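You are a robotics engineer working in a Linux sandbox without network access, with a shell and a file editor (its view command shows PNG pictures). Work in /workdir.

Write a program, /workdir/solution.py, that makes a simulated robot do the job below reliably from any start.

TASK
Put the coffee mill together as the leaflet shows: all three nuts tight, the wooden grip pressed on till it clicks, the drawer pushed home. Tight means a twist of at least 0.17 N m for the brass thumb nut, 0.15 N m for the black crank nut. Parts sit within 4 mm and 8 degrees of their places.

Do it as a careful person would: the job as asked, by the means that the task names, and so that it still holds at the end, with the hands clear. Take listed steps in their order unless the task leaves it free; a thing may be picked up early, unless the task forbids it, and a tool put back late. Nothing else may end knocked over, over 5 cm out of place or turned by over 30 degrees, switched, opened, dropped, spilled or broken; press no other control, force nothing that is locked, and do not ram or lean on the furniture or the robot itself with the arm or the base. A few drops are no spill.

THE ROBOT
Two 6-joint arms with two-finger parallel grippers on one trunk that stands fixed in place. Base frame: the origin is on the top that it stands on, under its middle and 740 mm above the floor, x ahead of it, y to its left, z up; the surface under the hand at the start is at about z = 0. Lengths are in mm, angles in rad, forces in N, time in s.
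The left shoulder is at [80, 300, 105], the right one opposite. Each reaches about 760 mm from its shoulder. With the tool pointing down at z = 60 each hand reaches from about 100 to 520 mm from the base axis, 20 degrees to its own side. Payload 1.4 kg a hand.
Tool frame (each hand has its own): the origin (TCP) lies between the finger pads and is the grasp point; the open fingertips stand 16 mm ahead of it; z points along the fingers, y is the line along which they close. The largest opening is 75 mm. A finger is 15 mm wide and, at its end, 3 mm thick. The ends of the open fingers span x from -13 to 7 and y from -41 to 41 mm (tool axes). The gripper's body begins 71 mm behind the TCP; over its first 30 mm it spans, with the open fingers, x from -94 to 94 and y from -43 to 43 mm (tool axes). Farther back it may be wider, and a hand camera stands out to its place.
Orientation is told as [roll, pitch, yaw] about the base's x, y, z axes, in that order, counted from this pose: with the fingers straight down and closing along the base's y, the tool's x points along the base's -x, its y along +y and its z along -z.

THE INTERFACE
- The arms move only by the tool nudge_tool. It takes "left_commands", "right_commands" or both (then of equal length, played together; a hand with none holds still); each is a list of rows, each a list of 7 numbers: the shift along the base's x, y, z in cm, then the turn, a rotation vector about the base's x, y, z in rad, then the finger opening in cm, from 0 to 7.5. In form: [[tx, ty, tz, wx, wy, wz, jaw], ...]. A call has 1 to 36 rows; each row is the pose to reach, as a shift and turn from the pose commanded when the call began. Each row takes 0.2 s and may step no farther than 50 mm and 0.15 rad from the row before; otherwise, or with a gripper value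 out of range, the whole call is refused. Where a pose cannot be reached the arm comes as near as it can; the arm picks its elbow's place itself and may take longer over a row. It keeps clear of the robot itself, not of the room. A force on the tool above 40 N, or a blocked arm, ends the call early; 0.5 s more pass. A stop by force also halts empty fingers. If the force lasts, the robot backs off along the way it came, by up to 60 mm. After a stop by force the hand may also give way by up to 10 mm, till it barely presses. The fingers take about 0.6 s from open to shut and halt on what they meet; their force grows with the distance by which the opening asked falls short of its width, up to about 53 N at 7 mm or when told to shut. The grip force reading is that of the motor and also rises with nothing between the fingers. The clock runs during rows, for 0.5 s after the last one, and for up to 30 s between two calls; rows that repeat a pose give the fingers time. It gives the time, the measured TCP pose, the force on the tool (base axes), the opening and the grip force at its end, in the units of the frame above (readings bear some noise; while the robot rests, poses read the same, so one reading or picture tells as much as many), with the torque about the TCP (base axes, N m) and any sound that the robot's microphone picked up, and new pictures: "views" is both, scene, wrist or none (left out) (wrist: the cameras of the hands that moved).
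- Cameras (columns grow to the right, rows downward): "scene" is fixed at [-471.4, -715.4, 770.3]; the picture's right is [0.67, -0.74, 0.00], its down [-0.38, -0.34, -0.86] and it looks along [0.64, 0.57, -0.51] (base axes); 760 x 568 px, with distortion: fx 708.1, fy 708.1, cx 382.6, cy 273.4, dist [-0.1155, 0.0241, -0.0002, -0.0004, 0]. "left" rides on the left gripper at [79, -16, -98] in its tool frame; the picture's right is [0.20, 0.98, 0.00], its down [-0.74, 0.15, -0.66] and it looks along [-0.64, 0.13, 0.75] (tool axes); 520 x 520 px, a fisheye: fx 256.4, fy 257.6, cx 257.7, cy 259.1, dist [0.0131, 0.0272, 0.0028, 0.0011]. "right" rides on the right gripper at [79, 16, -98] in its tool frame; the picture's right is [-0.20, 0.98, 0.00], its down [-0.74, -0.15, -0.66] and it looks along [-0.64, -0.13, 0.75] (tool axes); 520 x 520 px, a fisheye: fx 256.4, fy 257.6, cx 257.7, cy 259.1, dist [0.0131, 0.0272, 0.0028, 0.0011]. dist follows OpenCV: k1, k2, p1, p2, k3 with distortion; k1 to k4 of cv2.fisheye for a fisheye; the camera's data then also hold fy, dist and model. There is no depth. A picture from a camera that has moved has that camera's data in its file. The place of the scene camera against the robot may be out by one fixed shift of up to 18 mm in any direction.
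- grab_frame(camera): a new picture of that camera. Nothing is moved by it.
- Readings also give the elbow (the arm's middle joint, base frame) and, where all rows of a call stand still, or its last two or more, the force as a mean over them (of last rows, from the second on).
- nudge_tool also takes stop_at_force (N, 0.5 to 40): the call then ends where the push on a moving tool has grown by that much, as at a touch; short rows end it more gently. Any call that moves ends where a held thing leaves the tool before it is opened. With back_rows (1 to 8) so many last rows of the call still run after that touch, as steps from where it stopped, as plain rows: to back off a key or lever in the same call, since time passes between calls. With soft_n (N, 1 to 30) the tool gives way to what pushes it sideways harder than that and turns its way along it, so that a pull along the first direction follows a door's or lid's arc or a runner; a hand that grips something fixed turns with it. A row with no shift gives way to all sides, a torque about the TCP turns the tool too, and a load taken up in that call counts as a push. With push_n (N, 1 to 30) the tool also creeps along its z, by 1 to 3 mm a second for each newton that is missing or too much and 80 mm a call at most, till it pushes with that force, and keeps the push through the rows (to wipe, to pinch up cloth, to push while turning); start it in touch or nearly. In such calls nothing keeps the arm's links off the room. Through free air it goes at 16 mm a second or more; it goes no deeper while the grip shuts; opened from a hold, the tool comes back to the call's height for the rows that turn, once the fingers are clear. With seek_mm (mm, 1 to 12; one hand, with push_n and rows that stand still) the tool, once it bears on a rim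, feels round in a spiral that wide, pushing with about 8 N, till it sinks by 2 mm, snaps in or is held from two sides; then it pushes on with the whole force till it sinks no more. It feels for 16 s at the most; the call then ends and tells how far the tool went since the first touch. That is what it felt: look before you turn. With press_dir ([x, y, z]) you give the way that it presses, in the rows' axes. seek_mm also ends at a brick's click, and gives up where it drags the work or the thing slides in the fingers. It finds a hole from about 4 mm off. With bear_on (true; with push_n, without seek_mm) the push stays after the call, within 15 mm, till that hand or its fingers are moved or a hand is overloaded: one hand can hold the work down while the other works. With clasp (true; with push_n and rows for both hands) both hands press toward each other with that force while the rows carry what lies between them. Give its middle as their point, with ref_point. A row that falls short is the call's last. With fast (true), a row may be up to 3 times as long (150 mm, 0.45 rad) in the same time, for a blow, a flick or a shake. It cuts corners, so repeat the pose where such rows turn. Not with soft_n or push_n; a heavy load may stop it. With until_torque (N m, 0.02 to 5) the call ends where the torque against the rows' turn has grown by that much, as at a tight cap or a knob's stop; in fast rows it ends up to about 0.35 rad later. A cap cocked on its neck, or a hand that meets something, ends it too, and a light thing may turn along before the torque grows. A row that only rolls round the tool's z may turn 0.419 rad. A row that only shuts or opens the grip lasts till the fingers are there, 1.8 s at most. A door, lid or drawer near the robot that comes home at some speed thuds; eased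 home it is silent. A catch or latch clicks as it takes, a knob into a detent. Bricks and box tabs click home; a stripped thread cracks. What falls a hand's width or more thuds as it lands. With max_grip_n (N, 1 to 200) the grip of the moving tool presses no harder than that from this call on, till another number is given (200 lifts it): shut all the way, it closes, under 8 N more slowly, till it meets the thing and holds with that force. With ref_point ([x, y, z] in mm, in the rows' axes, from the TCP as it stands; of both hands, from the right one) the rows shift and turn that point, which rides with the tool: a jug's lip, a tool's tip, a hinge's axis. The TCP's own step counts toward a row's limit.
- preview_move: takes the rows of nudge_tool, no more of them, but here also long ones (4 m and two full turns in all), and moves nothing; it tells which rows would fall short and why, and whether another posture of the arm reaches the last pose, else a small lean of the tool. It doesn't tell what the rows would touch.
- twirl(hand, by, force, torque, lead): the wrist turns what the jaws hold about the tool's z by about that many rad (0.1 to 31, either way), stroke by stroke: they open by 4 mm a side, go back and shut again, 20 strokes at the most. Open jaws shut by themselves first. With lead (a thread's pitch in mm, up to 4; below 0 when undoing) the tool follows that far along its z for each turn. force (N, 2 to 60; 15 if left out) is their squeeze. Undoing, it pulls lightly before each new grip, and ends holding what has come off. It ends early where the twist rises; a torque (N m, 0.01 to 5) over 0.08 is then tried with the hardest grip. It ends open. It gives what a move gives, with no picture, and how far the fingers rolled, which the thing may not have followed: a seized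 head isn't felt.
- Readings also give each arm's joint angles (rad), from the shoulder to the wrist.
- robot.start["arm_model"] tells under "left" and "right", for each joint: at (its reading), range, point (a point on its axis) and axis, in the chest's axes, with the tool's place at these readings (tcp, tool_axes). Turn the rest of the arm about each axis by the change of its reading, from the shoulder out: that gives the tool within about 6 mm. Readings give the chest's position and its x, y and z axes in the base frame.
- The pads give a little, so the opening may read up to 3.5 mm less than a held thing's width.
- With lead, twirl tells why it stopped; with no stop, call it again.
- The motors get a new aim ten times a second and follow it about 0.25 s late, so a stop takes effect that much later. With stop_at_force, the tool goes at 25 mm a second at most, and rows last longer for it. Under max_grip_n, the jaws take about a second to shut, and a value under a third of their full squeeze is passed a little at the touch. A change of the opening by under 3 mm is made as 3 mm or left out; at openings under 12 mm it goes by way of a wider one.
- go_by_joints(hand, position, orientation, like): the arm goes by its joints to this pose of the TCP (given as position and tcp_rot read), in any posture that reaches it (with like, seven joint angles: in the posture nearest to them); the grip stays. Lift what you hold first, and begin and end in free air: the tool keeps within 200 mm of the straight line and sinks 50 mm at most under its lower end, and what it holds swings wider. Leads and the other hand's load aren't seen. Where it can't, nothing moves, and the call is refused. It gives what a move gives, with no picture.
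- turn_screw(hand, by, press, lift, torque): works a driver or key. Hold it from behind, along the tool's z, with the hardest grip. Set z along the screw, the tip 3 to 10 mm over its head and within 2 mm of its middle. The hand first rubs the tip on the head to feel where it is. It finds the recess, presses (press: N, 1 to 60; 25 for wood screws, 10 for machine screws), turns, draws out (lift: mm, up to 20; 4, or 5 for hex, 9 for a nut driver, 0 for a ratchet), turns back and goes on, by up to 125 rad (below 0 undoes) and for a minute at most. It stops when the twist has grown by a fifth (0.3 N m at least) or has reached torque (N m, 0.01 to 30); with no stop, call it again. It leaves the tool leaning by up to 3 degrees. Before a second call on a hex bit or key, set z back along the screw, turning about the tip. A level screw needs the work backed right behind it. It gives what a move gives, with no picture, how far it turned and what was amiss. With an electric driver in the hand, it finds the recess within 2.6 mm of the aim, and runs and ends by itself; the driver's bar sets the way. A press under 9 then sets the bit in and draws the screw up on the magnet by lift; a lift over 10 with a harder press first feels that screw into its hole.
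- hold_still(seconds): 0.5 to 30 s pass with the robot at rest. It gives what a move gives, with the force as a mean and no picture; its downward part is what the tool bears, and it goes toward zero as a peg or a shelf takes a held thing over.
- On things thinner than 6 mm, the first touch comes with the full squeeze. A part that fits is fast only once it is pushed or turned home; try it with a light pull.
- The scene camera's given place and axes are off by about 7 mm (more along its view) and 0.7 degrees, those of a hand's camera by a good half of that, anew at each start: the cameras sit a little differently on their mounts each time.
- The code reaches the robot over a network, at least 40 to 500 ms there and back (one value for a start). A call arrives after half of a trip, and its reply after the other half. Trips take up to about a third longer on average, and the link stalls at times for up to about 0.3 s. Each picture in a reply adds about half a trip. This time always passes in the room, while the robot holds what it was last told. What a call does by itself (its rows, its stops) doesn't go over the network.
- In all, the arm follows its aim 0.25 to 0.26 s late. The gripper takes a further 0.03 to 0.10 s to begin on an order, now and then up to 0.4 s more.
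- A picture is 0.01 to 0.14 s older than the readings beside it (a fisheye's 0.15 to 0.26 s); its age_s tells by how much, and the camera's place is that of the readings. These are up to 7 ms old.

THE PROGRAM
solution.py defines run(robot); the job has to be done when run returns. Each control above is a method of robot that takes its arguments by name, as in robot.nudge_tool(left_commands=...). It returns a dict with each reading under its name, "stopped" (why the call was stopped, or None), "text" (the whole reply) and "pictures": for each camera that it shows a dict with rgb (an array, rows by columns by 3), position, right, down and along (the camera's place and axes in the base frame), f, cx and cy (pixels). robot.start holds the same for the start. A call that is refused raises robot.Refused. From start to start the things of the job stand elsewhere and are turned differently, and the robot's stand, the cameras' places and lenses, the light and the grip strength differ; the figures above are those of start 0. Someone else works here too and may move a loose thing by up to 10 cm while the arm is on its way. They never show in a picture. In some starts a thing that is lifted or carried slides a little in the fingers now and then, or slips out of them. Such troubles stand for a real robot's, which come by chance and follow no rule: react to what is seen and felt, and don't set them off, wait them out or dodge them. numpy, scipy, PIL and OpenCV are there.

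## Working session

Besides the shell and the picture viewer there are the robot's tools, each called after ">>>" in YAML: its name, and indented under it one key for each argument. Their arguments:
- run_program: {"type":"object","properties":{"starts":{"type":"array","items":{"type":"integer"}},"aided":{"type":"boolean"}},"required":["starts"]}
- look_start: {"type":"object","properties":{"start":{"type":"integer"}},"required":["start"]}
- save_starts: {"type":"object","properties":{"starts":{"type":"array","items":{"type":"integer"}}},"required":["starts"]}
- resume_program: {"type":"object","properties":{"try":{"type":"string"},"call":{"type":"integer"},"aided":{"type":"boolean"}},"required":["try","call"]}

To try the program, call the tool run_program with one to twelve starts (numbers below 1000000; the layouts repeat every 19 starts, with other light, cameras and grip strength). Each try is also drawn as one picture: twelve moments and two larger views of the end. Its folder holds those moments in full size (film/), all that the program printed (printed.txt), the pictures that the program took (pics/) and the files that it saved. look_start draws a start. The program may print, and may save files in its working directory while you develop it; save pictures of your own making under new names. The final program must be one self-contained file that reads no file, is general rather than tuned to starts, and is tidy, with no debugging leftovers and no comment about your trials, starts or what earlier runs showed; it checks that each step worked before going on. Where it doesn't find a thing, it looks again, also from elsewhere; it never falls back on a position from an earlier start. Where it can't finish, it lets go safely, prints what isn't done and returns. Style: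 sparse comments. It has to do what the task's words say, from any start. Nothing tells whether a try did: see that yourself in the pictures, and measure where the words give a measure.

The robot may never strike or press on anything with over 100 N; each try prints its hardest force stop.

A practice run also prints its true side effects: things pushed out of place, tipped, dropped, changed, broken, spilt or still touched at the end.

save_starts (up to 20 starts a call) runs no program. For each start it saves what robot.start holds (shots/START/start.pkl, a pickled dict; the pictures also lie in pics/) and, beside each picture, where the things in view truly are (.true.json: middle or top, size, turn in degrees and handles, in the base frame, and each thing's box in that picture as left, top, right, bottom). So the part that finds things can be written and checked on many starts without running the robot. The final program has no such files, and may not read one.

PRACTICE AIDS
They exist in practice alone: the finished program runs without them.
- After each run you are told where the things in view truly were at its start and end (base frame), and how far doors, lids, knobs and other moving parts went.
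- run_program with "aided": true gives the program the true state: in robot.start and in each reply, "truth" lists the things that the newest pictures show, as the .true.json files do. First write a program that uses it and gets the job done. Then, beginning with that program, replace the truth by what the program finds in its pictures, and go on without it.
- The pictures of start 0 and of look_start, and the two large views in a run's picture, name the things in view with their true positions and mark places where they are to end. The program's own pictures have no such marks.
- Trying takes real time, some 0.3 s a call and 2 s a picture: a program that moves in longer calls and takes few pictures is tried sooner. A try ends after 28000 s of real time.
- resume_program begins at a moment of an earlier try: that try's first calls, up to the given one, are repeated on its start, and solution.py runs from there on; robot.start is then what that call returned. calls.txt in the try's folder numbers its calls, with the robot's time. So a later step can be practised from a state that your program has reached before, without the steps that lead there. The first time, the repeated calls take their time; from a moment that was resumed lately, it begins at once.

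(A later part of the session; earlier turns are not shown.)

>>> run_program:
  starts: [3,6,8,10,14,17]
  aided: true

```text
start 3: the program ran to its end; ended at 305 s after 101 calls; force stops 0; side effects: none; picture: runs/062_start3/film.png
truly, at the start (base frame, mm): coffee mill body middle [269.0, 71.0, 49.0], turned -93.0 degrees; ring burr middle [225.0, 187.0, 16.0], turned 28.0 degrees; burr spindle middle [230.0, 295.0, 64.0], turned -90.0 degrees; copper hopper middle [360.0, 247.0, 34.0], turned 150.0 degrees; spindle bush middle [185.0, -182.0, 17.0], turned -90.0 degrees; hopper cover middle [277.0, -110.0, 15.0], turned -90.0 degrees; mill crank middle [340.0, -177.0, 23.0], turned -90.0 degrees; brass washer middle [280.0, -245.0, 18.0], turned -90.0 degrees; grounds drawer middle [172.0, 389.0, 30.0], turned 175.0 degrees; brass thumb nut middle [342.0, -51.0, 18.0], turned -25.0 degrees; brass thumb nut middle [227.0, -184.0, 18.0], turned 37.0 degrees; black crank nut middle [282.0, -46.0, 20.0], turned -9.0 degrees; wooden crank grip middle [406.0, -174.0, 13.0], turned -83.0 degrees; table football ball middle [354.0, -357.0, 22.0], turned 106.0 degrees; small ball dish middle [354.0, -357.0, 10.0], turned -74.0 degrees; burr board middle [280.0, 300.0, 17.0], turned -90.0 degrees
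truly, at the end (base frame, mm): coffee mill body middle [269.0, 71.0, 49.0], turned -93.0 degrees; ring burr middle [225.0, 187.0, 16.0], turned 28.0 degrees; burr spindle middle [230.0, 295.0, 64.0], turned -90.0 degrees; copper hopper middle [324.0, 363.0, 34.0], turned 139.0 degrees; spindle bush middle [185.0, -182.0, 17.0], turned -91.0 degrees; hopper cover middle [277.0, -110.0, 15.0], turned -90.0 degrees; mill crank middle [319.0, 242.0, 21.0], turned 159.0 degrees; brass washer middle [280.0, -245.0, 18.0], turned -90.0 degrees; grounds drawer middle [407.0, 77.0, 23.0], turned -21.0 degrees; brass thumb nut middle [342.0, -51.0, 18.0], turned -25.0 degrees; brass thumb nut middle [227.0, -184.0, 18.0], turned 37.0 degrees; black crank nut middle [282.0, -46.0, 20.0], turned -9.0 degrees; wooden crank grip middle [406.0, -174.0, 13.0], turned -83.0 degrees; red-striped towel middle [346.0, 521.0, 20.0], its own corners [[441.0, 598.0, 2.0], [374.0, 513.0, 1.0], [283.0, 443.0, 1.0], [299.0, 630.0, 1.0]], 24% lying open; table football ball middle [354.0, -357.0, 22.0], turned 106.0 degrees; small ball dish middle [354.0, -357.0, 10.0], turned -74.0 degrees
[('hopper', 'ok', 12, []), ('crank', 'ok', 26, []), ('drawer', 'ok', 12, [])]
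101 calls; []

start 6: the program ran to its end; ended at 427 s after 122 calls; force stops 0; side effects: none; picture: runs/062_start6/film.png
truly, at the start (base frame, mm): coffee mill body middle [280.0, 89.0, 49.0], turned -94.0 degrees; ring burr middle [240.0, 224.0, 16.0], turned -89.0 degrees; burr spindle middle [239.0, 294.0, 64.0], turned -89.0 degrees; copper hopper middle [351.0, 266.0, 34.0], turned -89.0 degrees; spindle bush middle [218.0, -49.0, 17.0], turned -16.0 degrees; hopper cover middle [277.0, -110.0, 15.0], turned -90.0 degrees; mill crank middle [364.0, -213.0, 21.0], turned -66.0 degrees; brass washer middle [280.0, -245.0, 18.0], turned -90.0 degrees; grounds drawer middle [261.0, 371.0, 31.0], turned -89.0 degrees; brass thumb nut middle [269.0, -26.0, 10.0], turned -37.0 degrees; brass thumb nut middle [215.0, -135.0, 18.0], turned -90.0 degrees; black crank nut middle [427.0, -133.0, 12.0], turned -28.0 degrees; wooden crank grip middle [126.0, -227.0, 13.0], turned 34.0 degrees; table football ball middle [313.0, -361.0, 22.0], turned 76.0 degrees; small ball dish middle [313.0, -361.0, 10.0], turned -104.0 degrees; burr board middle [289.0, 300.0, 17.0], turned -89.0 degrees
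truly, at the end (base frame, mm): coffee mill body middle [281.0, 89.0, 49.0], turned -94.0 degrees; ring burr middle [153.0, 152.0, 8.0], turned -77.0 degrees; burr spindle middle [239.0, 294.0, 64.0], turned -89.0 degrees; copper hopper middle [330.0, 257.0, 34.0], turned -61.0 degrees; spindle bush middle [218.0, -49.0, 17.0], turned -16.0 degrees; hopper cover middle [152.0, 2.0, 7.0], turned -33.0 degrees; mill crank middle [302.0, -143.0, 21.0], turned 41.0 degrees; grounds drawer middle [261.0, 371.0, 31.0], turned -89.0 degrees; brass thumb nut middle [269.0, -26.0, 10.0], turned -37.0 degrees; brass thumb nut middle [215.0, -135.0, 18.0], turned -90.0 degrees; black crank nut middle [427.0, -133.0, 12.0], turned -28.0 degrees; red-striped towel middle [346.0, 521.0, 20.0], its own corners [[441.0, 598.0, 2.0], [374.0, 513.0, 1.0], [283.0, 443.0, 1.0], [299.0, 630.0, 1.0]], 24% lying open; table football ball middle [313.0, -361.0, 22.0], turned 76.0 degrees; small ball dish middle [313.0, -361.0, 10.0], turned -104.0 degrees; burr board middle [289.0, 300.0, 17.0], turned -89.0 degrees; crank board middle [280.0, -160.0, 10.0], turned -90.0 degrees
[('hopper', 'ok', 12, []), ('crank', 'ok', 45, []), ('ring', 'ok', 11, [])]
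122 calls; []

start 8: the program ran to its end; ended at 780 s after 229 calls; force stops 0; side effects: none; picture: runs/062_start8/film.png
truly, at the start (base frame, mm): coffee mill body middle [273.0, 129.0, 49.0], turned -88.0 degrees; ring burr middle [292.0, 288.0, 16.0], turned -172.0 degrees; burr spindle middle [280.0, 345.0, 64.0], turned -90.0 degrees; copper hopper middle [435.0, 216.0, 32.0], turned -63.0 degrees; spindle bush middle [396.0, -10.0, 17.0], turned -30.0 degrees; hopper cover middle [336.0, -113.0, 15.0], turned 2.0 degrees; mill crank middle [390.0, -127.0, 23.0], turned -90.0 degrees; brass washer middle [330.0, -195.0, 18.0], turned -90.0 degrees; grounds drawer middle [303.0, 422.0, 31.0], turned -90.0 degrees; brass thumb nut middle [444.0, -138.0, 12.0], turned 89.0 degrees; brass thumb nut middle [244.0, -70.0, 18.0], turned 87.0 degrees; black crank nut middle [324.0, -4.0, 20.0], turned 178.0 degrees; wooden crank grip middle [269.0, -166.0, 21.0], turned 27.0 degrees; table football ball middle [323.0, -302.0, 22.0], turned 119.0 degrees; small ball dish middle [323.0, -302.0, 10.0], turned -61.0 degrees; burr board middle [330.0, 350.0, 17.0], turned -90.0 degrees
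truly, at the end (base frame, mm): coffee mill body middle [273.0, 129.0, 49.0], turned -88.0 degrees; ring burr middle [292.0, 288.0, 16.0], turned -172.0 degrees; burr spindle middle [280.0, 345.0, 64.0], turned -90.0 degrees; copper hopper middle [393.0, 184.0, 29.0], turned -45.0 degrees; spindle bush middle [392.0, 278.0, 17.0], turned -59.0 degrees; hopper cover middle [137.0, -111.0, 7.0], turned 91.0 degrees; mill crank middle [330.0, -97.0, 21.0], turned -140.0 degrees; brass washer middle [330.0, -195.0, 18.0], turned -90.0 degrees; grounds drawer middle [304.0, 422.0, 31.0], turned -90.0 degrees; brass thumb nut middle [444.0, -138.0, 12.0], turned 89.0 degrees; brass thumb nut middle [244.0, -70.0, 18.0], turned 87.0 degrees; black crank nut middle [143.0, 10.0, 12.0], turned -148.0 degrees; wooden crank grip middle [269.0, -166.0, 21.0], turned 27.0 degrees; red-striped towel middle [396.0, 571.0, 20.0], its own corners [[491.0, 648.0, 2.0], [424.0, 563.0, 1.0], [333.0, 493.0, 1.0], [349.0, 680.0, 1.0]], 24% lying open; burr board middle [330.0, 350.0, 17.0], turned -90.0 degrees; table football ball middle [323.0, -302.0, 22.0], turned 119.0 degrees
solution.py:2212: RuntimeWarning: invalid value encountered in arccos
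  note('shift', name, tilt, '->', plan.arm.side, spot, plan.grasp.tilt, plan.cost, np.degrees(np.arccos(-plan.pick[2, 2])), np.degrees(np.arccos(-plan.place[2, 2])), np.degrees(tilt_of(plan.place @ inv(plan.grasp.pose))))
[('hopper', 'the hopper was not found', 93, ['62 the hopper is no longer where it was seen', '93 the hopper was not found', '124 the hopper was not found']), ('crank', 'ok', 70, []), ('cover', 'ok', 13, [])]
229 calls; []

start 10: the program ran to its end; ended at 271 s after 94 calls; force stops 0; side effects: none; picture: runs/062_start10/film.png
truly, at the start (base frame, mm): coffee mill body middle [310.0, -30.0, 49.0], turned -90.0 degrees; ring burr middle [254.0, 120.0, 16.0], turned -102.0 degrees; burr spindle middle [280.0, 195.0, 64.0], turned -90.0 degrees; copper hopper middle [450.0, 82.0, 31.0], turned -72.0 degrees; spindle bush middle [301.0, -283.0, 17.0], turned -30.0 degrees; hopper cover middle [327.0, -210.0, 15.0], turned -90.0 degrees; mill crank middle [390.0, -277.0, 23.0], turned -90.0 degrees; brass washer middle [330.0, -345.0, 18.0], turned -90.0 degrees; grounds drawer middle [260.0, 276.0, 31.0], turned -93.0 degrees; brass thumb nut middle [411.0, -131.0, 10.0], turned -64.0 degrees; brass thumb nut middle [289.0, -148.0, 18.0], turned -11.0 degrees; black crank nut middle [247.0, -296.0, 20.0], turned -143.0 degrees; wooden crank grip middle [265.0, -350.0, 26.0], turned -90.0 degrees; crank board middle [330.0, -260.0, 10.0], turned -90.0 degrees; red-striped towel middle [396.0, 421.0, 20.0], its own corners [[491.0, 498.0, 2.0], [424.0, 413.0, 1.0], [333.0, 343.0, 1.0], [349.0, 530.0, 1.0]], 24% lying open; burr board middle [330.0, 200.0, 17.0], turned -90.0 degrees
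truly, at the end (base frame, mm): coffee mill body middle [310.0, -30.0, 49.0], turned -90.0 degrees; ring burr middle [254.0, 120.0, 16.0], turned -102.0 degrees; burr spindle middle [280.0, 195.0, 64.0], turned -90.0 degrees; copper hopper middle [376.0, 142.0, 34.0], turned -39.0 degrees; spindle bush middle [301.0, -283.0, 17.0], turned -30.0 degrees; hopper cover middle [180.0, -213.0, 7.0], turned 7.0 degrees; mill crank middle [146.0, -130.0, 13.0], turned -160.0 degrees; brass washer middle [330.0, -345.0, 18.0], turned -90.0 degrees; grounds drawer middle [260.0, 276.0, 31.0], turned -93.0 degrees; brass thumb nut middle [411.0, -131.0, 10.0], turned -64.0 degrees; brass thumb nut middle [289.0, -148.0, 18.0], turned -11.0 degrees; black crank nut middle [247.0, -296.0, 20.0], turned -143.0 degrees; wooden crank grip middle [265.0, -350.0, 26.0], turned -90.0 degrees; red-striped towel middle [396.0, 421.0, 20.0], its own corners [[491.0, 498.0, 2.0], [424.0, 413.0, 1.0], [333.0, 343.0, 1.0], [349.0, 530.0, 1.0]], 24% lying open; table football ball middle [454.0, -440.0, 22.0], turned 88.0 degrees; small ball dish middle [454.0, -440.0, 10.0], turned -92.0 degrees
[('hopper', 'ok', 12, []), ('crank', 'ok', 13, []), ('cover', 'ok', 13, [])]
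94 calls; []

start 14: the program ran to its end; ended at 411 s after 107 calls; force stops 0; side effects: none; picture: runs/062_start14/film.png
truly, at the start (base frame, mm): coffee mill body middle [259.0, 75.0, 49.0], turned -84.0 degrees; ring burr middle [187.0, 241.0, 16.0], turned -86.0 degrees; burr spindle middle [234.0, 295.0, 64.0], turned -89.0 degrees; copper hopper middle [401.0, 228.0, 31.0], turned -88.0 degrees; spindle bush middle [375.0, -66.0, 17.0], turned -177.0 degrees; hopper cover middle [277.0, -110.0, 15.0], turned -90.0 degrees; mill crank middle [340.0, -177.0, 23.0], turned -90.0 degrees; brass washer middle [280.0, -245.0, 18.0], turned -90.0 degrees; grounds drawer middle [256.0, 373.0, 31.0], turned -89.0 degrees; brass thumb nut middle [218.0, -95.0, 18.0], turned 28.0 degrees; brass thumb nut middle [424.0, -175.0, 10.0], turned 26.0 degrees; black crank nut middle [130.0, -197.0, 12.0], turned 100.0 degrees; table football ball middle [392.0, -347.0, 22.0], turned 60.0 degrees; small ball dish middle [392.0, -347.0, 10.0], turned -120.0 degrees; burr board middle [284.0, 301.0, 17.0], turned -89.0 degrees; crank board middle [280.0, -160.0, 10.0], turned -90.0 degrees
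truly, at the end (base frame, mm): coffee mill body middle [259.0, 75.0, 49.0], turned -84.0 degrees; ring burr middle [187.0, 241.0, 16.0], turned -86.0 degrees; burr spindle middle [234.0, 299.0, 64.0], turned -91.0 degrees; copper hopper middle [333.0, 242.0, 34.0], turned 140.0 degrees; spindle bush middle [365.0, -64.0, 19.0], turned -137.0 degrees; hopper cover middle [274.0, -111.0, 15.0], turned -91.0 degrees; mill crank middle [406.0, 110.0, 13.0], turned -98.0 degrees; brass washer middle [279.0, -246.0, 18.0], turned -90.0 degrees; grounds drawer middle [247.0, 246.0, 46.0], turned -45.0 degrees; brass thumb nut middle [216.0, -97.0, 18.0], turned 28.0 degrees; brass thumb nut middle [424.0, -175.0, 10.0], turned 26.0 degrees; black crank nut middle [130.0, -197.0, 12.0], turned 100.0 degrees; wooden crank grip middle [143.0, -283.0, 13.0], turned 137.0 degrees; red-striped towel middle [346.0, 521.0, 20.0], its own corners [[441.0, 598.0, 2.0], [374.0, 513.0, 1.0], [283.0, 443.0, 1.0], [299.0, 630.0, 1.0]], 24% lying open; table football ball middle [392.0, -347.0, 22.0], turned 60.0 degrees; burr board middle [284.0, 301.0, 17.0], turned -89.0 degrees
[('hopper', 'ok', 11, []), ('crank', 'ok', 21, ['57 the fingers met something on their way to the crank']), ('drawer', 'the drawer is no longer where it was seen', 22, ['88 the drawer is no longer where it was seen', '97 the fingers met something on their way to the drawer', '106 the drawer is no longer where it was seen'])]
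107 calls; []

start 17: the program ran to its end; ended at 272 s after 84 calls; force stops 0; side effects: none; picture: runs/062_start17/film.png
truly, at the start (base frame, mm): coffee mill body middle [230.0, 70.0, 49.0], turned 131.0 degrees; ring burr middle [210.0, 238.0, 16.0], turned -98.0 degrees; burr spindle middle [246.0, 299.0, 64.0], turned -91.0 degrees; copper hopper middle [357.0, 266.0, 34.0], turned -91.0 degrees; spindle bush middle [364.0, -88.0, 17.0], turned 178.0 degrees; hopper cover middle [277.0, -110.0, 15.0], turned -90.0 degrees; mill crank middle [340.0, -177.0, 23.0], turned -90.0 degrees; brass washer middle [280.0, -245.0, 18.0], turned -90.0 degrees; grounds drawer middle [271.0, 375.0, 31.0], turned -91.0 degrees; brass thumb nut middle [220.0, -102.0, 18.0], turned 83.0 degrees; brass thumb nut middle [379.0, -172.0, 18.0], turned -155.0 degrees; black crank nut middle [215.0, -195.0, 20.0], turned -90.0 degrees; wooden crank grip middle [156.0, -269.0, 13.0], turned -156.0 degrees; burr board middle [296.0, 303.0, 17.0], turned -91.0 degrees; table football ball middle [275.0, -352.0, 22.0], turned 115.0 degrees; small ball dish middle [275.0, -352.0, 10.0], turned -65.0 degrees
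truly, at the end (base frame, mm): coffee mill body middle [230.0, 70.0, 49.0], turned 131.0 degrees; ring burr middle [210.0, 238.0, 16.0], turned -98.0 degrees; burr spindle middle [246.0, 299.0, 64.0], turned -91.0 degrees; copper hopper middle [355.0, 265.0, 34.0], turned -90.0 degrees; spindle bush middle [364.0, -88.0, 17.0], turned 178.0 degrees; hopper cover middle [291.0, -147.0, 15.0], turned -142.0 degrees; mill crank middle [381.0, 20.0, 13.0], turned -138.0 degrees; brass washer middle [280.0, -245.0, 18.0], turned -90.0 degrees; grounds drawer middle [272.0, 375.0, 31.0], turned -91.0 degrees; brass thumb nut middle [220.0, -102.0, 18.0], turned 83.0 degrees; brass thumb nut middle [379.0, -172.0, 18.0], turned -156.0 degrees; black crank nut middle [215.0, -195.0, 20.0], turned -90.0 degrees; wooden crank grip middle [156.0, -269.0, 13.0], turned -156.0 degrees; red-striped towel middle [346.0, 521.0, 20.0], its own corners [[441.0, 598.0, 2.0], [374.0, 513.0, 1.0], [283.0, 443.0, 1.0], [299.0, 630.0, 1.0]], 24% lying open; table football ball middle [275.0, -352.0, 22.0], turned 115.0 degrees; small ball dish middle [275.0, -352.0, 10.0], turned -65.0 degrees
[('drop', 'hopper', 'the hopper slipped out of the fingers'), ('crank', 'ok', 12, []), ('cover', 'ok', 19, ['68 the fingers met something on their way to the cover'])]
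84 calls; []
```

```bash
cd /workdir/dev; ls; ./lg 062_start8 200 | tail -40
```

```text
arm.py
ba.py
build.py
calib.py
cam.py
col.pkl
dev.py
dry
e1.py
e10.py
e11.py
e12.py
e13.py
e14.py
e15.py
e16.py
e17.py
e18.py
e19.py
e2.py
e20.py
e21.py
e22.py
e23.py
e24.py
e25.py
e26.py
e27.py
e28.py
e29.py
e3.py
e30.py
e31.py
e32.py
e33.py
e34.py
e35.py
e36.py
e37.py
e4.py
e5.py
e6.py
e7.py
e8.py
e9.py
ed.py
ex4.py
fb.py
final_v1.py
final_v2.py
find.py
finger.pkl
handle.py
job.py
kin.py
lg
m1.py
m2.py
m3.py
m4.py
m5.py
modules.txt
mont.py
objs0.pkl
off.py
old
parts.py
plan.py
plot.py
py
rp.py
seg.sh
shp.py
smoke.py
solids.py
st
survey.py
t1.py
t10.py
t10b.py
t11.py
t12.py
t13.py
t14.py
t15.py
t16.py
t17.py
t18.py
t19.py
t2.py
t20.py
t21.py
t22.py
t23.py
t24.py
t25.py
t26.py
t27.py
t28.py
t29.py
t3.py
t30.py
t31.py
t32.py
t33.py
t34.py
t35.py
t36.py
t37.py
t38.py
t39.py
t4.py
t40.py
t41.py
t42.py
t43.py
t44.py
t45.py
t46.py
t47.py
t48.py
t49.py
t5.py
t50.py
t51.py
t52.py
t53.py
t54.py
t55.py
t56.py
t57.py
t58.py
t59.py
t6.py
t60.py
t61.py
t7.py
t8.py
t9.py
tools.py
v1
v2
view.py
w
wb.py
wb0.pkl
wb1.pkl
wb2.pkl
wb2.py
world.py
x1.py
x10.py
x2.py
x3.py
x4.py
x5.py
x6.py
x7.py
x8.py
x9.py
[144] put down cover [-1. -1.05 0.38][-0.6 0.2 0.3] 0.30
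[147] locate crank [(0 0.73 7.24 7.24)] [([344 -48 21] [4 38] -133 3)]
[148] locate bush NOT SEEN 0.07
[149] locate bush [(180 0.58 2.57 2.57) (90 0.37 0.92 0.92) (0 0.33 0.68 0.68) (63 0.30 0.49 0.49)] [([460 22 9] [0 17] -112 180)]
[149] clear bush from crank -1.68 left [405. 277.89 8. ]
[155] gripped bush 22.70 23.90 [-0.21 -1.86 -0.74][-0.5 -0.3 0.1]
[155] in hand [1.54 0.02 0.39][-0.3 0.1 0. ] 0.80
[159] put down bush [ 0.71 0.74 -1.25][-0. 0.2 -0.1] 178.59
[164] locate crank [(0 0.64 6.09 6.09)] [([344 -48 21] [4 38] -133 3)]
[165] locate cap [(0 0.70 3.98 3.98) (60 0.67 3.47 3.47) (180 0.43 2.09 2.09) (96 0.32 0.94 0.94)] [([324 -4 20] [8 32] 178 0)]
[166] locate cap [(0 0.69 3.95 7.93) (60 0.62 3.16 6.63) (180 0.34 1.43 3.53) (96 0.34 1.18 2.13)] [([324 -4 20] [8 32] 178 0)]
[167] locate cap [(0 0.74 4.46 12.39) (60 0.61 3.31 9.94) (180 0.45 2.42 5.95) (96 0.37 1.74 3.87)] [([324 -4 20] [8 32] 178 0)]
[167] clear cap from crank 22.30 right [150. 7.89 0. ]
[173] gripped cap 26.10 28 [0.94 1.93 0.05][ 0.2 -0.1 0. ]
[173] in hand [ 2.33 -0.01 -0.04][ 0. 0.3 -0.2] -0.18
[177] put down cap [ 0.77 -0.51 -0.67][ 0.1 0.3 -0.1] 0.61
[181] locate crank [(0 0.69 6.68 6.68)] [([344 -48 21] [4 38] -133 3)]
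[181] shift crank 2.93 -> right [345. -97.11 8. ] None 12.08 nan nan 2.93
[186] gripped crank 11.20 39.66 [ 1.4 -0.03 -0.58][ 0.1 -0.6 -0.2]
[186] in hand [-0.89 0. 0.64][-0.4 -0.1 0.2] 1.11
[190] put down crank [ 0.86 -0.67 -1.1 ][ 0.1 -0.1 -0.1] 2.99
[193] locate crank [(0 0.68 6.36 6.36)] [([334 -97 21] [4 38] -150 3)]
[193] plan crank right 2.60 33.54 30 [ 3.48 -0. 17.23]
[197] gripped crank 19.30 20 [1.58 0.1 0.24][-0. -0.3 -0.2]
[197] in hand [ 5.42 -0.02 -1.46][-0.1 1.3 -0.5] -0.11
[201] put down crank [-0.62 -0.97 1.58][-0. 0.4 -0.4] 0.47
[205] ===== drop cover
[206] locate cover [(0 0.63 5.93 5.93) (180 0.53 2.08 2.08)] [([146 -113 7] [0 13] 93 0)]
[206] plan cover left 2.76 19.96 20 [-3.32 0. 21. ]
[211] gripped cover 34.40 35.40 [-0.62 -1.82 -0.64][-0. 0.4 0.1]
[211] in hand [ 0.94 -0.1 -0.14][ 0.3 -0.1 -0.1] 0.13
[214] DROPPED cover [179.15 -46.58 78.6 ] True
[215] ===== recover cover
[215] ---- checkpoint stepcover
[216] locate cover [(0 0.63 6.03 6.03) (180 0.53 1.92 1.92)] [([167 -43 7] [0 13] 105 0)]
[216] plan cover left 2.65 19.20 20 [-3.32 0. 21. ]
[221] gripped cover 34.40 35.40 [-1.17 -1.94 -0.76][-0.4 -0. -0.3]
[221] in hand [ 3.1 0.01 -0.92][-0.1 -0.3 -0.2] 0.16
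[225] put down cover [0.21 2.38 0.85][ 0.2 0.3 -0. ] 0.46
[229] ---- checkpoint end
```

```bash
cd /workdir/dev; cat world.py; cat survey.py
```

```text
class World:
    """Where the things are."""

    def __init__(self, boards):
        self.boards = sorted(boards, key=lambda T: T[1, 3])
        self.things, self.fitted, self.perched = {}, {}, set()
        self.home, self.bases = None, BASES
        self.cup = self.boards[1] @ pose(p=(5, -50, BOARD))

    def region(self):
        return (40, self.boards[0][1, 3] - 330), (540, self.boards[1][1, 3] + 230)

    def holders(self, name):
        return dict(spindle=[self.cup], washer=[self.boards[0] @ pose(p=(85, 0, 16))]).get(name, [])

    def without(self, name):
        other = World(self.boards)
        other.things, other.home = {n: T for n, T in self.things.items() if n != name}, self.home
        return other

    def fixed(self):
        """The table and the boards come first."""
        return [block(-400, 1000, -900, 900, -60, 0), *(item for T in self.boards for item in placed(BULK['board'], T)),
                post(60, 0, 100), (pose(ry(-0.336), (-88, 0, 340)), vec(32, 32, 280), -1), *placed(BULK['pegs'], self.boards[0]),
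                *placed(BULK['cup'], self.boards[1] @ pose(p=(5, -50, 0))), *self.bases]

    def bulk(self, *without):
        return [item for name, T in self.things.items() if name not in without for item in placed(BULK[kind(name)], T)]

    def taken(self, name):
        bases = [post(48, 0, 200, *shoulder(side)[:2]) for side in ('left', 'right')] + self.bases
        cup = [] if name == 'spindle' else placed(BULK['cup'], self.boards[1] @ pose(p=(5, -50, 0)))
        return Obstacles(self.bulk(name) + bases + cup + [post(70, 0, 300, 0, 0)])

    def support(self, P):
        height = np.zeros(P.shape[:-1])
        for T in self.boards:
            height[(np.abs(apply(inv(T), P)[..., :2]) < [124, 104]).all(-1)] = BOARD
        if self.home is not None:
            height[(np.abs(apply(inv(self.things['body']), P)[..., :2]) < 62).all(-1)] = TOP
        return np.where((np.abs(apply(inv(self.boards[0]), P)[..., :2] - [85, 0]) < [5, 12]).all(-1), 16, height)

    def leeway(self, name, T):
        """How far a thing found near T may be off it; it may lean where the ground under it is uneven."""
        under = self.support(apply(T, SHAPES[name].corners))
        if name == 'crank' or T[2, 3] > TOP + 3 or np.ptp(under) > 0 and name not in ('body', 'leaflet', 'washer'):
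            return vec(5, 5, 3, 0.15, 0.15, 0.15)
        return vec(5, 5, 0.8, 0.03, 0.03, 0.15) * (1 if SHAPES[name].radius < 70 else vec(3, 3, 1, 0.2, 0.2, 1))

    def grounded(self, name, T, most=3.5):
        """T, lifted out of the ground if it is sunk in a little."""
        corners = apply(T, SHAPES[kind(name)].corners)
        ground = self.support(corners)
        sunk = ground - corners[:, 2]
        return shifted(T, UP * sunk[sunk < np.where(ground > ground.min(), 3.5, most)].max(initial=0))

    def set_down(self, name, T):
        """Notes where a loose thing lies; a round one gets its y axis level, and so does the crank on even ground."""
        if not LOOKS[kind(name)][2]:
            T = pose(rz(np.arctan2(T[1, 2], T[0, 2])) @ ry(tilt_of(T)), T[:3, 3])
        elif name == 'crank' and np.ptp(self.support(apply(T, SHAPES[name].corners))) == 0:
            T = moved(T, np.r_[0, 0, 0, -T[2, 1] * T[:3, 0]], apply(T, PIVOTS[name]))
        self.things[name] = self.grounded(name, T, 8)

    def put_mill(self, T):
        self.things['body'] = T
        for name, seat in self.fitted.items():
            self.things[name] = T @ seat

    def mark_fitted(self, name, T):
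        self.fitted[name], self.things[name] = inv(self.things['body']) @ T, T

    def turn_crank(self, angle, keep=0.0):
        """Notes a turn of the crank, and keeps only a share of its lean and shift off the spindle."""
        seat = self.fitted['crank']
        level = pose(rz(heading_of(seat)) @ ry(0.02), UP * SEATS['crank'].height)
        step = pose(rz(angle)) @ moved(level, keep * change(level, seat)) @ inv(seat)
        for name in {'crank', 'grip'} & set(self.fitted):
            self.mark_fitted(name, self.things['body'] @ step @ self.fitted[name])

    def update(self, poses):
        self.put_mill(poses['body'])
        for name, T in poses.items():
            if name in self.fitted:
                self.mark_fitted(name, T)
            else:
                self.things[name] = T

    def shows(self, name):
        """Whether a fitted part helps to find the mill in a picture."""
        return name != 'drawer' and dict(ring='hopper', bush='cover', washer='cap').get(name) not in self.fitted
# Heading from the shoulder, distance, height, tilt, lean and roll of the right hand; the left one mirrors them.
SURVEY = [(0, 290, 200, 14, 0, 0), (-12, 170, 195, 12, 0, 0), (15, 210, 195, 10, -6, -75), (22, 330, 195, 18, -8, -60),
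          (38, 400, 190, 24, 0, 0), (48, 330, 205, 38, 12, 20), (58, 240, 200, 12, 0, 0), (45, 260, 195, 10, 8, 70),
          (12, 300, 195, 14, 10, 65)]
UNKNOWN = [block(-300, 900, -900, 900, -50, 0), block(100, 420, -200, 520, 0, 125), block(480, 900, -300, 420, 0, 270)]
HAND_PLAY = vec(2, 2, 1.5, 0.007, 0.007, 0.007)
MILL_PLAY = vec(3, 3, 0.02)
HELD_PLAY = vec(0.7, 0.3, 0.5, 0.012, 0.012, 0.015)
SLIP_PLAY = vec(1.5, 0.4, 1.0, 0.015, 0.04, 0.02)
CROSS_PLAY = vec(2.5, 0.4, 2.5, 0.012, 0.03, 0.015, 0.5, 0.5, 0.5)
PADS = vec(0, 0, 6)
WOBBLE = dict(spindle=vec(0.2, 0.2, 0.3, 0.02, 0.02, 0.1), hopper=vec(0.5, 0.5, 0.3, 0.004, 0.004, 0.008),
              crank=vec(0.5, 0.5, 0.3, 0.025, 0.025, 0.04))
Sight = namedtuple('Sight', 'view score')
Guess = namedtuple('Guess', 'merit score pose')
LOOSE = 'hopper drawer cover dish ring crank spindle washer nut1 nut2 cap bush grip'.split()


def survey_pose(side, heading, distance, height, tilt, lean, roll):
    s = 1 if side == 'right' else -1
    heading, tilt, lean, roll = np.radians([s * heading, tilt, s * lean, s * roll])
    return pose(rz(heading) @ ry(-tilt) @ rx(lean) @ DOWN @ rz(-roll),
                shoulder(side) * [1, 1, 0] + rz(heading) @ vec(distance, 0, height))


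def parked(side):
    return vec(0.75 if side == 'left' else -0.75, -0.25, 1.55, 1.2, 0, 0)


def middle(name, T):
    return apply(T, SHAPES[kind(name)].middle)


def finger_poses(tool, gap):
    return [tool @ np.diag([1, side, 1, 1]) @ pose(p=(0, gap / 2, 0)) for side in (1, -1)]


def finger_screens(arm, view):
    return [(FINGER, inv(view.C) @ T) for T in finger_poses(arm.tool, arm.gap)]


def best_of(guesses):
    return max(guesses, key=lambda guess: guess[0])


def pitches(name):
    return np.array([0, -1, 1, -2, 2]) * min(4 / SHAPES[kind(name)].radius, 0.17)


def long_slides(arm):
    reach = min(0.6 * SHAPES[kind(arm.held)].radius + 4, 28)
    return [np.r_[way * far, 0, 0, 0] for way in (-arm.tool[2, :3], UP) for far in np.arange(6, reach, 3)]


def oddness(A, B):
    """What a fit has to gain for a held part to count as moved from A to B."""
    angle = apart(A, B)[1]
    return 0.004 * np.linalg.norm(apply(B @ inv(A), PADS) - PADS) + 0.2 * angle + 0.1 * (1 - np.exp(-(angle / 0.07) ** 2))


def slipped(arm, view):
    """The hold that the hand took, or another one if a slide in the fingers fits the picture clearly better."""
    shape, down, part = SHAPES[kind(arm.held)], -arm.tool[2, :3], inv(arm.anchor)

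    def tried(start, play=SLIP_PLAY):
        T = moved(part, start, PADS)
        f = fit([(view, shape)], lambda x: [inv(arm.mount) @ moved(T, x, PADS)], play, reaches=(5, 3, 2))
        T = moved(T, f.x, PADS)
        return Guess(f.score[0] - oddness(part, T), f.score, T)

    kept = tried(np.zeros(6), HELD_PLAY)
    starts = [np.r_[slide * down, 0, turn, 0] for slide in (0, 4, -4, 8) for turn in pitches(arm.held)]
    best = best_of(map(tried, starts + long_slides(arm) * int(kept.score[0] < 0.36)))
    #D note('slipped', kept.merit, best.merit, best.score, change(part, best.pose))
    return inv(best.pose) if best.merit > kept.merit + 0.07 and best.score[0] > 0.31 else arm.anchor


def two_view_hold(arm, view):
    """The hold that best fits both the hand's own last picture and one from the side; None if that shows too little."""
    shape, part, outer = SHAPES[kind(arm.held)], inv(arm.grasp), inv(view.C) @ arm.tool
    ray = unit(apply(part, shape.middle) - arm.mount[:3, 3])

    def tried(start, slid=False):
        def poses(x):
            U = moved(T, x, PADS)
            return [outer @ shifted(U, np.cross(ray, x[6:])), inv(arm.mount) @ U]

        T = moved(part, start, PADS)
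        f = fit([(view, shape), (arm.seen, shape)], poses, CROSS_PLAY, reaches=(6, 3, 2))
        U = moved(T, f.x, PADS)
        depth = ray @ (apply(U, shape.middle) - apply(T if slid else part, shape.middle))
        merit = (f.score - 0.25) @ [min(f.seen[0] / 60, 1), 0.6] - oddness(part, U) - 0.003 * depth ** 2
        return Guess(merit, f.score * (f.seen > 20), U)

    best = best_of(tried(np.r_[ray * by, 0, turn, 0]) for by in (0, -3.5, 3.5) for turn in pitches(arm.held))
    if best.score.max() < 0.36:
        best = best_of([best, *(tried(start, True) for start in long_slides(arm))])
    #D note('   cross', best.score, change(part, best.pose), change(part, best.pose)[:3] @ ray)
    return inv(best.pose) if best.score[0] > 0.3 else None


def best_guess(views, name, guesses, play):
    """The merit and the pose of the guess from which a part fits the views best."""
    def tried(T):
        f = fit([(view, SHAPES[name]) for view in views], lambda x: [inv(view.C) @ moved(T, x) for view in views], play, reaches=(6, 3, 2))
        return (f.score - 0.2) @ f.seen ** 0.5, moved(T, f.x)

    found = [tried(T) for T in guesses]
    #D note('guesses', name, np.array(sorted(f[0] for f in found)[::-1][:6]))
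    return best_of(found)


class Lookout:
    """Both arms, and what their cameras find."""

    def __init__(self, robot):
        self.robot, self.readings = robot, dict(robot.start)
        self.arms = [Arm(robot, side, self.readings) for side in ('right', 'left')]
        self.world, self.sweeps = None, 0
        for arm in self.arms:
            other = self.other(arm)
            arm.neighbours = Obstacles(BASES + other.bulk(parked(other.side), 75))

    def other(self, arm):
        return self.arms[arm is self.arms[0]]

    def scene(self, *without):
        return self.world.fixed() + self.world.bulk(*without) if self.world else UNKNOWN

    def obstacles(self, arm, *without):
        other = self.other(arm)
        return Obstacles(self.scene(arm.held, *without) + other.bulk(other.q, other.gap))

    def airspace(self, arm):
        """The obstacles for travel, which keeps above low things wherever they may have been put."""
        return Obstacles(self.obstacles(arm).items + [block(-400, 1000, -900, 900, -60, 28)])

    def park(self, arm):
        if np.abs(arm.q - parked(arm.side)).max() > 0.1:
            arm.travel(parked(arm.side), self.airspace(arm))

    def use(self, arm):
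        self.park(self.other(arm))
        return arm

    def nearest(self, point):
        return min(self.arms, key=lambda arm: np.linalg.norm(point - shoulder(arm.side)))

    def sweep(self, arm):
        views, aside, obstacles = [], (0, 9, -8)[self.sweeps // 2 % 3], self.obstacles(self.use(arm))
        self.sweeps += 1
        for k, place in enumerate(SURVEY):
            arm.jaw = (75, 50, 30)[k % 3]
            for rise in (0, 25, 50):
                q = arm.solve(survey_pose(arm.side, *vec(aside, 0, rise, rise / 2, 0, 0) + place))
                if margin(q) > 0 and arm.clearance(q, obstacles) > 14 and arm.route(q, obstacles):
                    arm.travel(q, obstacles, look=True)
                    views.append(arm.snap())
                    break
        return views

    def survey(self):
        views, first = [], {arm: [] for arm in self.arms}
        if not self.sweeps:
            first = {arm: [arm.view()] for arm in self.arms}
            for arm in self.arms:
                arm.play([vec(-10, 0, 12, 0, 0, 0), vec(-20, 0, 40, 0, -0.12, 0), vec(-30, 0, 70, 0, -0.24, 0)])
        for arm in self.arms:
            seen = first[arm] + self.sweep(arm)
            fit_mount(arm, seen[:7])
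            views += map(arm.prepare, seen)
        marks = [(SHAPES['board'], T) for T in rough_calibration(views, self.arms)]
        world = World(calibrate(views, self.arms, marks, (8, 5, 3, 2))[0])
        mills = search('body', views, world, *world.region())
        if not mills:
            raise Trouble('the mill was not found')
        marks = [(SHAPES['board'], T) for T in world.boards] + [(SHAPES['body'], mills[0].pose)]
        *boards, mill = calibrate(views, self.arms, marks, (10, 8, 5, 3, 2, 2))[0]
        world = World(boards)
        world.put_mill(face_studs(flat(*mill[:2, 3], heading_of(mill)), best_views(views, middle('body', mill), 14)))
        world.bases = [placed([item], arm.base)[0] for item, arm in zip(BASES, self.arms)]
        for view in views:
            view.screens = [(SHAPES['body'], inv(view.C) @ world.things['body'])]
        world.things['leaflet'] = find_leaflet(views, world).pose
        for least in (0.33, 0.2):
            for name in (name for name in LOOSE if name not in world.things):
                holders = world.holders(name)
                found = search(kind(name), views, world, *world.region(), holders, 0 if holders and least > 0.3 else 10)
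                #D note(name, found and (found[0].edge, middle(name, found[0].pose), np.degrees(tilt_of(found[0].pose))))
                if found and found[0].edge > least:
                    world.set_down(name, found[0].pose)
        self.world = world
        self.face_drawer(views)
        world.home = world.things['body']

    def face_drawer(self, views):
        """Settles on which of its two possible sides the mill has the drawer's opening."""
        ways = [self.world.things['body'] @ pose(rz(turn)) for turn in (0, np.pi)]
        for attempt in range(5):
            votes = [(shows_opening(T, view), k) for k, T in enumerate(ways) for view in views]
            votes = [k if seen else 1 - k for seen, k in votes if seen is not None]
            if votes:
                return self.world.put_mill(ways[int(np.mean(votes) > 0.5)])
            T = min(ways, key=lambda T: -T[0, 1])
            point = apply(T, (0, -75, 22))
            arm = self.nearest(point) if attempt % 2 == 0 else self.other(self.nearest(point))
            views = [self.look_at(arm, point, views[-1:], lambda eye: 12 * max(0.55 - facing(T, eye), 0)).view]
        raise Trouble("the drawer's opening was not found")

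    def look_at(self, arm, point, before=(), rate=lambda eye: 0, far=165, **free):
        """Observes a point from a place unlike those of the views before."""
        def cost(option):
            alike = [unit(option[2] - point) @ unit(view.C[:3, 3] - point) for view in before]
            return option[0] + rate(option[2]) + 12 * max([a - 0.8 for a in alike] + [0])

        for arm in (arm, self.other(arm)):
            obstacles = self.airspace(self.use(arm))
            for _, q, _ in sorted(look_poses(arm, point, obstacles, far), key=cost)[:6]:
                arm.jaw = arm.jaw if arm.held else 75
                if arm.route(q, obstacles):
                    arm.travel(q, obstacles, look=True)
                    return self.observe(arm, **free)
        raise Trouble('no hand can look there')

    def observe(self, arm, boards=True, search=False, **free):
        """Takes a picture and fits to it the hand's place, the mill's, the held part's, and those of the free things.

        Each free thing comes with how far it may have moved."""
        world, before = self.world, arm.drift
        arm.drift = np.eye(4)
        view, tool, other = arm.picture(), arm.tool, self.other(arm)
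        view.screens = finger_screens(other, view)
        if search:
            arm.anchor = slipped(arm, view)
        if 'crank' in world.fitted:
            world.turn_crank(0, 0.5)
        loose_fits = [name for name in WOBBLE if name in world.fitted and (name == 'crank' or 'cover' not in world.fitted) and name not in free]
        free = {name: np.diag(play) if play.ndim == 1 else play for name, play in {**{n: WOBBLE[n] for n in loose_fits}, **free}.items()}
        mill, part, hand = world.things['body'], inv(arm.anchor), tool[:3, 3]
        seats = {name: seat for name, seat in dict(world.fitted, body=np.eye(4)).items() if world.shows(name)}
        loose = {name: world.things[name] for name in free if name not in seats}
        marks = [*zip(('board1', 'board2'), world.boards), ('cup', shifted(world.cup, -BOARD * UP))] * boards
        names = [*seats, *loose, *(name for name, _ in marks), *[arm.held] * bool(arm.held)]
        slots = {name: slice(16 + 6 * k, 22 + 6 * k) for k, name in enumerate(free)}

        def own(name, T, x):
            pivot = PIVOTS.get(name, SHAPES[kind(name)].middle)
            return moved(T, free[name] @ x[slots[name]], apply(T, pivot)) if name in free else T

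        def state(x):
            base = moved(mill, (*x[6:8], 0, 0, 0, x[8]))
            things = {name: own(name, T, x) for name, T in [*((name, base @ seat) for name, seat in seats.items()), *loose.items()]}
            if 'grip' in seats:
                things['grip'] = own('grip', things['crank'] @ inv(seats['crank']) @ seats['grip'], x)
            return moved(np.eye(4), x, hand), things, moved(part, x[9:15], PADS)

        def poses(x):
            drift, things, in_hand = state(x)
            inward, held = inv(drift @ view.C), inv(arm.mount) @ in_hand
            held[:3, 3] *= 1 + x[15]
            return [inward @ T for T in [*things.values(), *(T for _, T in marks)]] + [held] * bool(arm.held)

        size = 0.25 / SHAPES[kind(arm.held)].radius if arm.held else 1
        prior = np.r_[HAND_PLAY, MILL_PLAY * (0.01 if other.held else 1), HELD_PLAY, size, np.ones(6 * len(free))]
        start = np.r_[change(tool, before @ tool) * 0.7, np.zeros(len(prior) - 6)]
        items, body = [(view, SHAPES[kind(name)]) for name in names], names.index('body')

        def rating(f):
            return np.average(f.score[:len(seats)], weights=f.seen[:len(seats)] ** 0.5 + 1e-6)

        def body_score(f):
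            return f.score[body] if f.seen[body] > 100 else rating(f)

        found = fit(items, poses, prior, start, (9, 6, 4, 2, 2))
        for far, enough in ((8, 0.4), (15, 0.27)):
            if body_score(found) < enough and found.seen[:len(seats)].sum() > 100 and not boards:
                starts = [np.r_[view.C[:3, :3] @ rz(a)[:, 0] * far, start[3:]] for a in np.arange(far - 1) * 2 * np.pi / (far - 1)]
                others = [fit(items, poses, prior * np.r_[2, 2, 2, np.ones(len(prior) - 3)], x, (9, 6, 4, 2, 2)) for x in starts]
                #D note('   restart', body_score(found), np.array([body_score(f) for f in others]))
                found = max([found, *others], key=lambda f: rating(f) + 0.03 * (f is found))
        arm.drift, things, in_hand = state(found.x)
        arm.grasp, arm.seen, view.C = inv(in_hand), view, arm.drift @ view.C
        world.update({name: T for name, T in things.items() if name == 'crank' or name not in loose_fits})
        view.screens = [(SHAPES[name], inv(view.C) @ things[name]) for name in ('body', 'hopper') if name in seats]
        view.screens.append((SHAPES['cup'], inv(view.C) @ shifted(world.cup, -BOARD * UP)))
        score = {name: value if seen > 15 else None for name, value, seen in zip(names, found.score, found.seen)}
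        score['body'] = body_score(found) if found.seen[:len(seats)].sum() > 15 else None
        score.update({name: score[name] + allowance(name, [view], things[name]) for name in loose if score[name]})
        #D note('obs', found.x[:6], 'mill', found.x[6:9], *([arm.held, found.x[9:15], found.x[15] * 100] if arm.held else []), *[(n, free[n] @ found.x[k]) for n, k in slots.items()], ' '.join('%s:%d' % (n[:3], v * 100) for n, v in score.items() if v is not None))
        #D last = arm.held or (list(free) or [0])[-1]
        #D last and show(view, {**{n: world.things[n] for n in [*seats, *loose] if n != last}, last: arm.part if arm.held else world.things[last]}, 'obs')
        return Sight(view, score)

    def watch(self, arm, poses, point):
        """Has the other hand look at a point from the side, clear of the arm at these poses. Returns whether it can."""
        helper, own, joints = self.other(arm), unit(point - apply(poses[-1], arm.mount[:3, 3])), map(arm.solve, poses)
        space = self.airspace(helper)
        obstacles = Obstacles(space.items + [item for q in joints if q is not None for item in arm.bulk(q, arm.gap + 10)])
        corners = apply(poses[-1] @ inv(arm.grasp), load_balls(kind(arm.held))[:, :3])
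        fingers = [inv(T) for T in finger_poses(poses[-1], arm.gap)]

        def cost(option):
            ray = unit(point - option[2])
            hidden = np.any([FINGER.hides(apply(T, corners), apply(T, option[2])) for T in fingers], 0).mean()
            return option[0] + 8 * (own @ ray) ** 2 + 6 * ray[2] ** 2 + 5 * hidden ** 2

        helper.jaw = 75
        for _, q, _ in sorted(look_poses(helper, point, obstacles, 175, (20, 35, 50, 65), (10, 25, 39)), key=cost)[:5]:
            if helper.route(q, space):
                try:
                    helper.travel(q, space, look=True)
                except Trouble:
                    break
                #D note('watch', helper.side, apply(helper.tool, helper.mount[:3, 3]) - point, own)
                return True
        self.park(helper)
        return False

    def cross_check(self, arm):
        """Has the other hand's camera measure what the camera that rides with the held part cannot."""
        name = arm.held
        self.world.things[name] = arm.part
        view, score = self.observe(self.other(arm), False, **{name: vec(2, 2, 2, 0.02, 0.02, 0.02)})
        del self.world.things[name]
        view.screens += finger_screens(arm, view)
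        grasp = two_view_hold(arm, view) if (score['body'] or 0) > 0.33 else None
        if grasp is not None:
            arm.grasp = arm.anchor = grasp

    def locate_mill(self, sure=0.3):
        """Makes sure that the mill is where it was, and finds it again if it is not."""
        world, views, was = self.world, [], self.world.things['body']
        centre = middle('body', was)
        near = self.nearest(centre)
        for arm in (near, self.other(near)) * 2:
            sight = self.look_at(arm, middle('body', world.things['body']) + 30 * UP, views, far=260)
            if (sight.score['body'] or 0) > sure:
                return
            sight.view.screens = []
            views.append(sight.view)
            found = search('body', views, World(world.boards), centre - 160, centre + 160)
            T = found[0].pose if found and found[0].edge > 0.24 else was
            world.put_mill(flat(*T[:2, 3], heading_of(was) + wrap(heading_of(T) - heading_of(was), np.pi / 2)))
        raise Trouble('the mill was not found')

    def is_hidden(self, point, eye, *without):
        line = np.linspace(point + unit(eye - point) * 12, eye, 24)
        return Obstacles(self.world.bulk(*without)).distances(line).min() < 2

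    def look_behind_mill(self, name):
        """Views of the ground that the mill hides from the usual places."""
        views = []
        for angle in (0, -0.9, 0.9):
            point = self.world.things['body'][:3, 3] + 110 * rz(angle)[:, 0] + 8 * UP
            with suppress(Trouble):
                views.append(self.look_at(self.nearest(point), point, (), lambda eye: 9 * self.is_hidden(point, eye, name)).view)
        return views

    def look_for(self, name, T, views):
        """Looks closely for a loose thing near T, then round about, till it is clear how it lies. Returns whether it is there."""
        world, sort, hints, votes, reach = self.world, kind(name), [T], Counter(), 45

        def drawback(eye):
            steep = max(unit(eye - centre)[2] - 0.78, 0) * (len(LOOKS[sort][1]) > 1)
            return 10 * steep + 9 * self.is_hidden(centre, eye, name)

        for least in (0.37, 0.36, 0.34):
            centre = middle(name, hints[0])
            views.append(self.look_at(self.nearest(centre), centre, views, drawback).view)
            found = search(sort, views[-1:], world.without(name), centre - reach, centre + reach, hints, 5)
            #D found and show(views[-1], {name: found[0].pose}, 'locate')
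            if not found or found[0].edge < least:
                #D note('locate', name, 'NOT SEEN', found[:1] and found[0].edge)
                reach = 45 if votes else 130
                continue
            there = middle(name, found[0].pose)
            ways = {rest_of(sort, f.pose): f for f in found[::-1] if np.linalg.norm(middle(name, f.pose) - there) < 20}
            votes.update({way: max(f.merit, 0) for way, f in ways.items()})
            first, *others = sorted(ways, key=votes.get, reverse=True)
            #D note('locate', name, [(way, ways[way].edge, ways[way].merit, votes[way]) for way in (first, *others)], [t[:4] for t in truth(self, TRUE[sort])])
            hints, reach = [ways[way].pose for way in (first, *others)], 45
            world.set_down(name, hints[0])
            if all(votes[first] > 1.35 * votes[way] for way in others):
                break
        return bool(votes)

    def locate(self, name):
        """Looks for a loose thing where it was, then all over the table."""
        world, views = self.world, []
        if name in world.perched or name in world.things and self.look_for(name, world.things[name], views):
            return world.things[name]
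        views += self.look_behind_mill(name)
        for arm in self.arms:
            views += map(arm.prepare, self.sweep(arm))
        tried = []
        for found in search(kind(name), views, world.without(name), *world.region(), world.holders(name)):
            if len(tried) < 3 and all(apart(found.pose, T)[0] > 60 for T in tried):
                tried.append(found.pose)
                if self.look_for(name, found.pose, []):
                    return world.things[name]
        raise Trouble(f'the {LABELS[kind(name)]} was not found')
```

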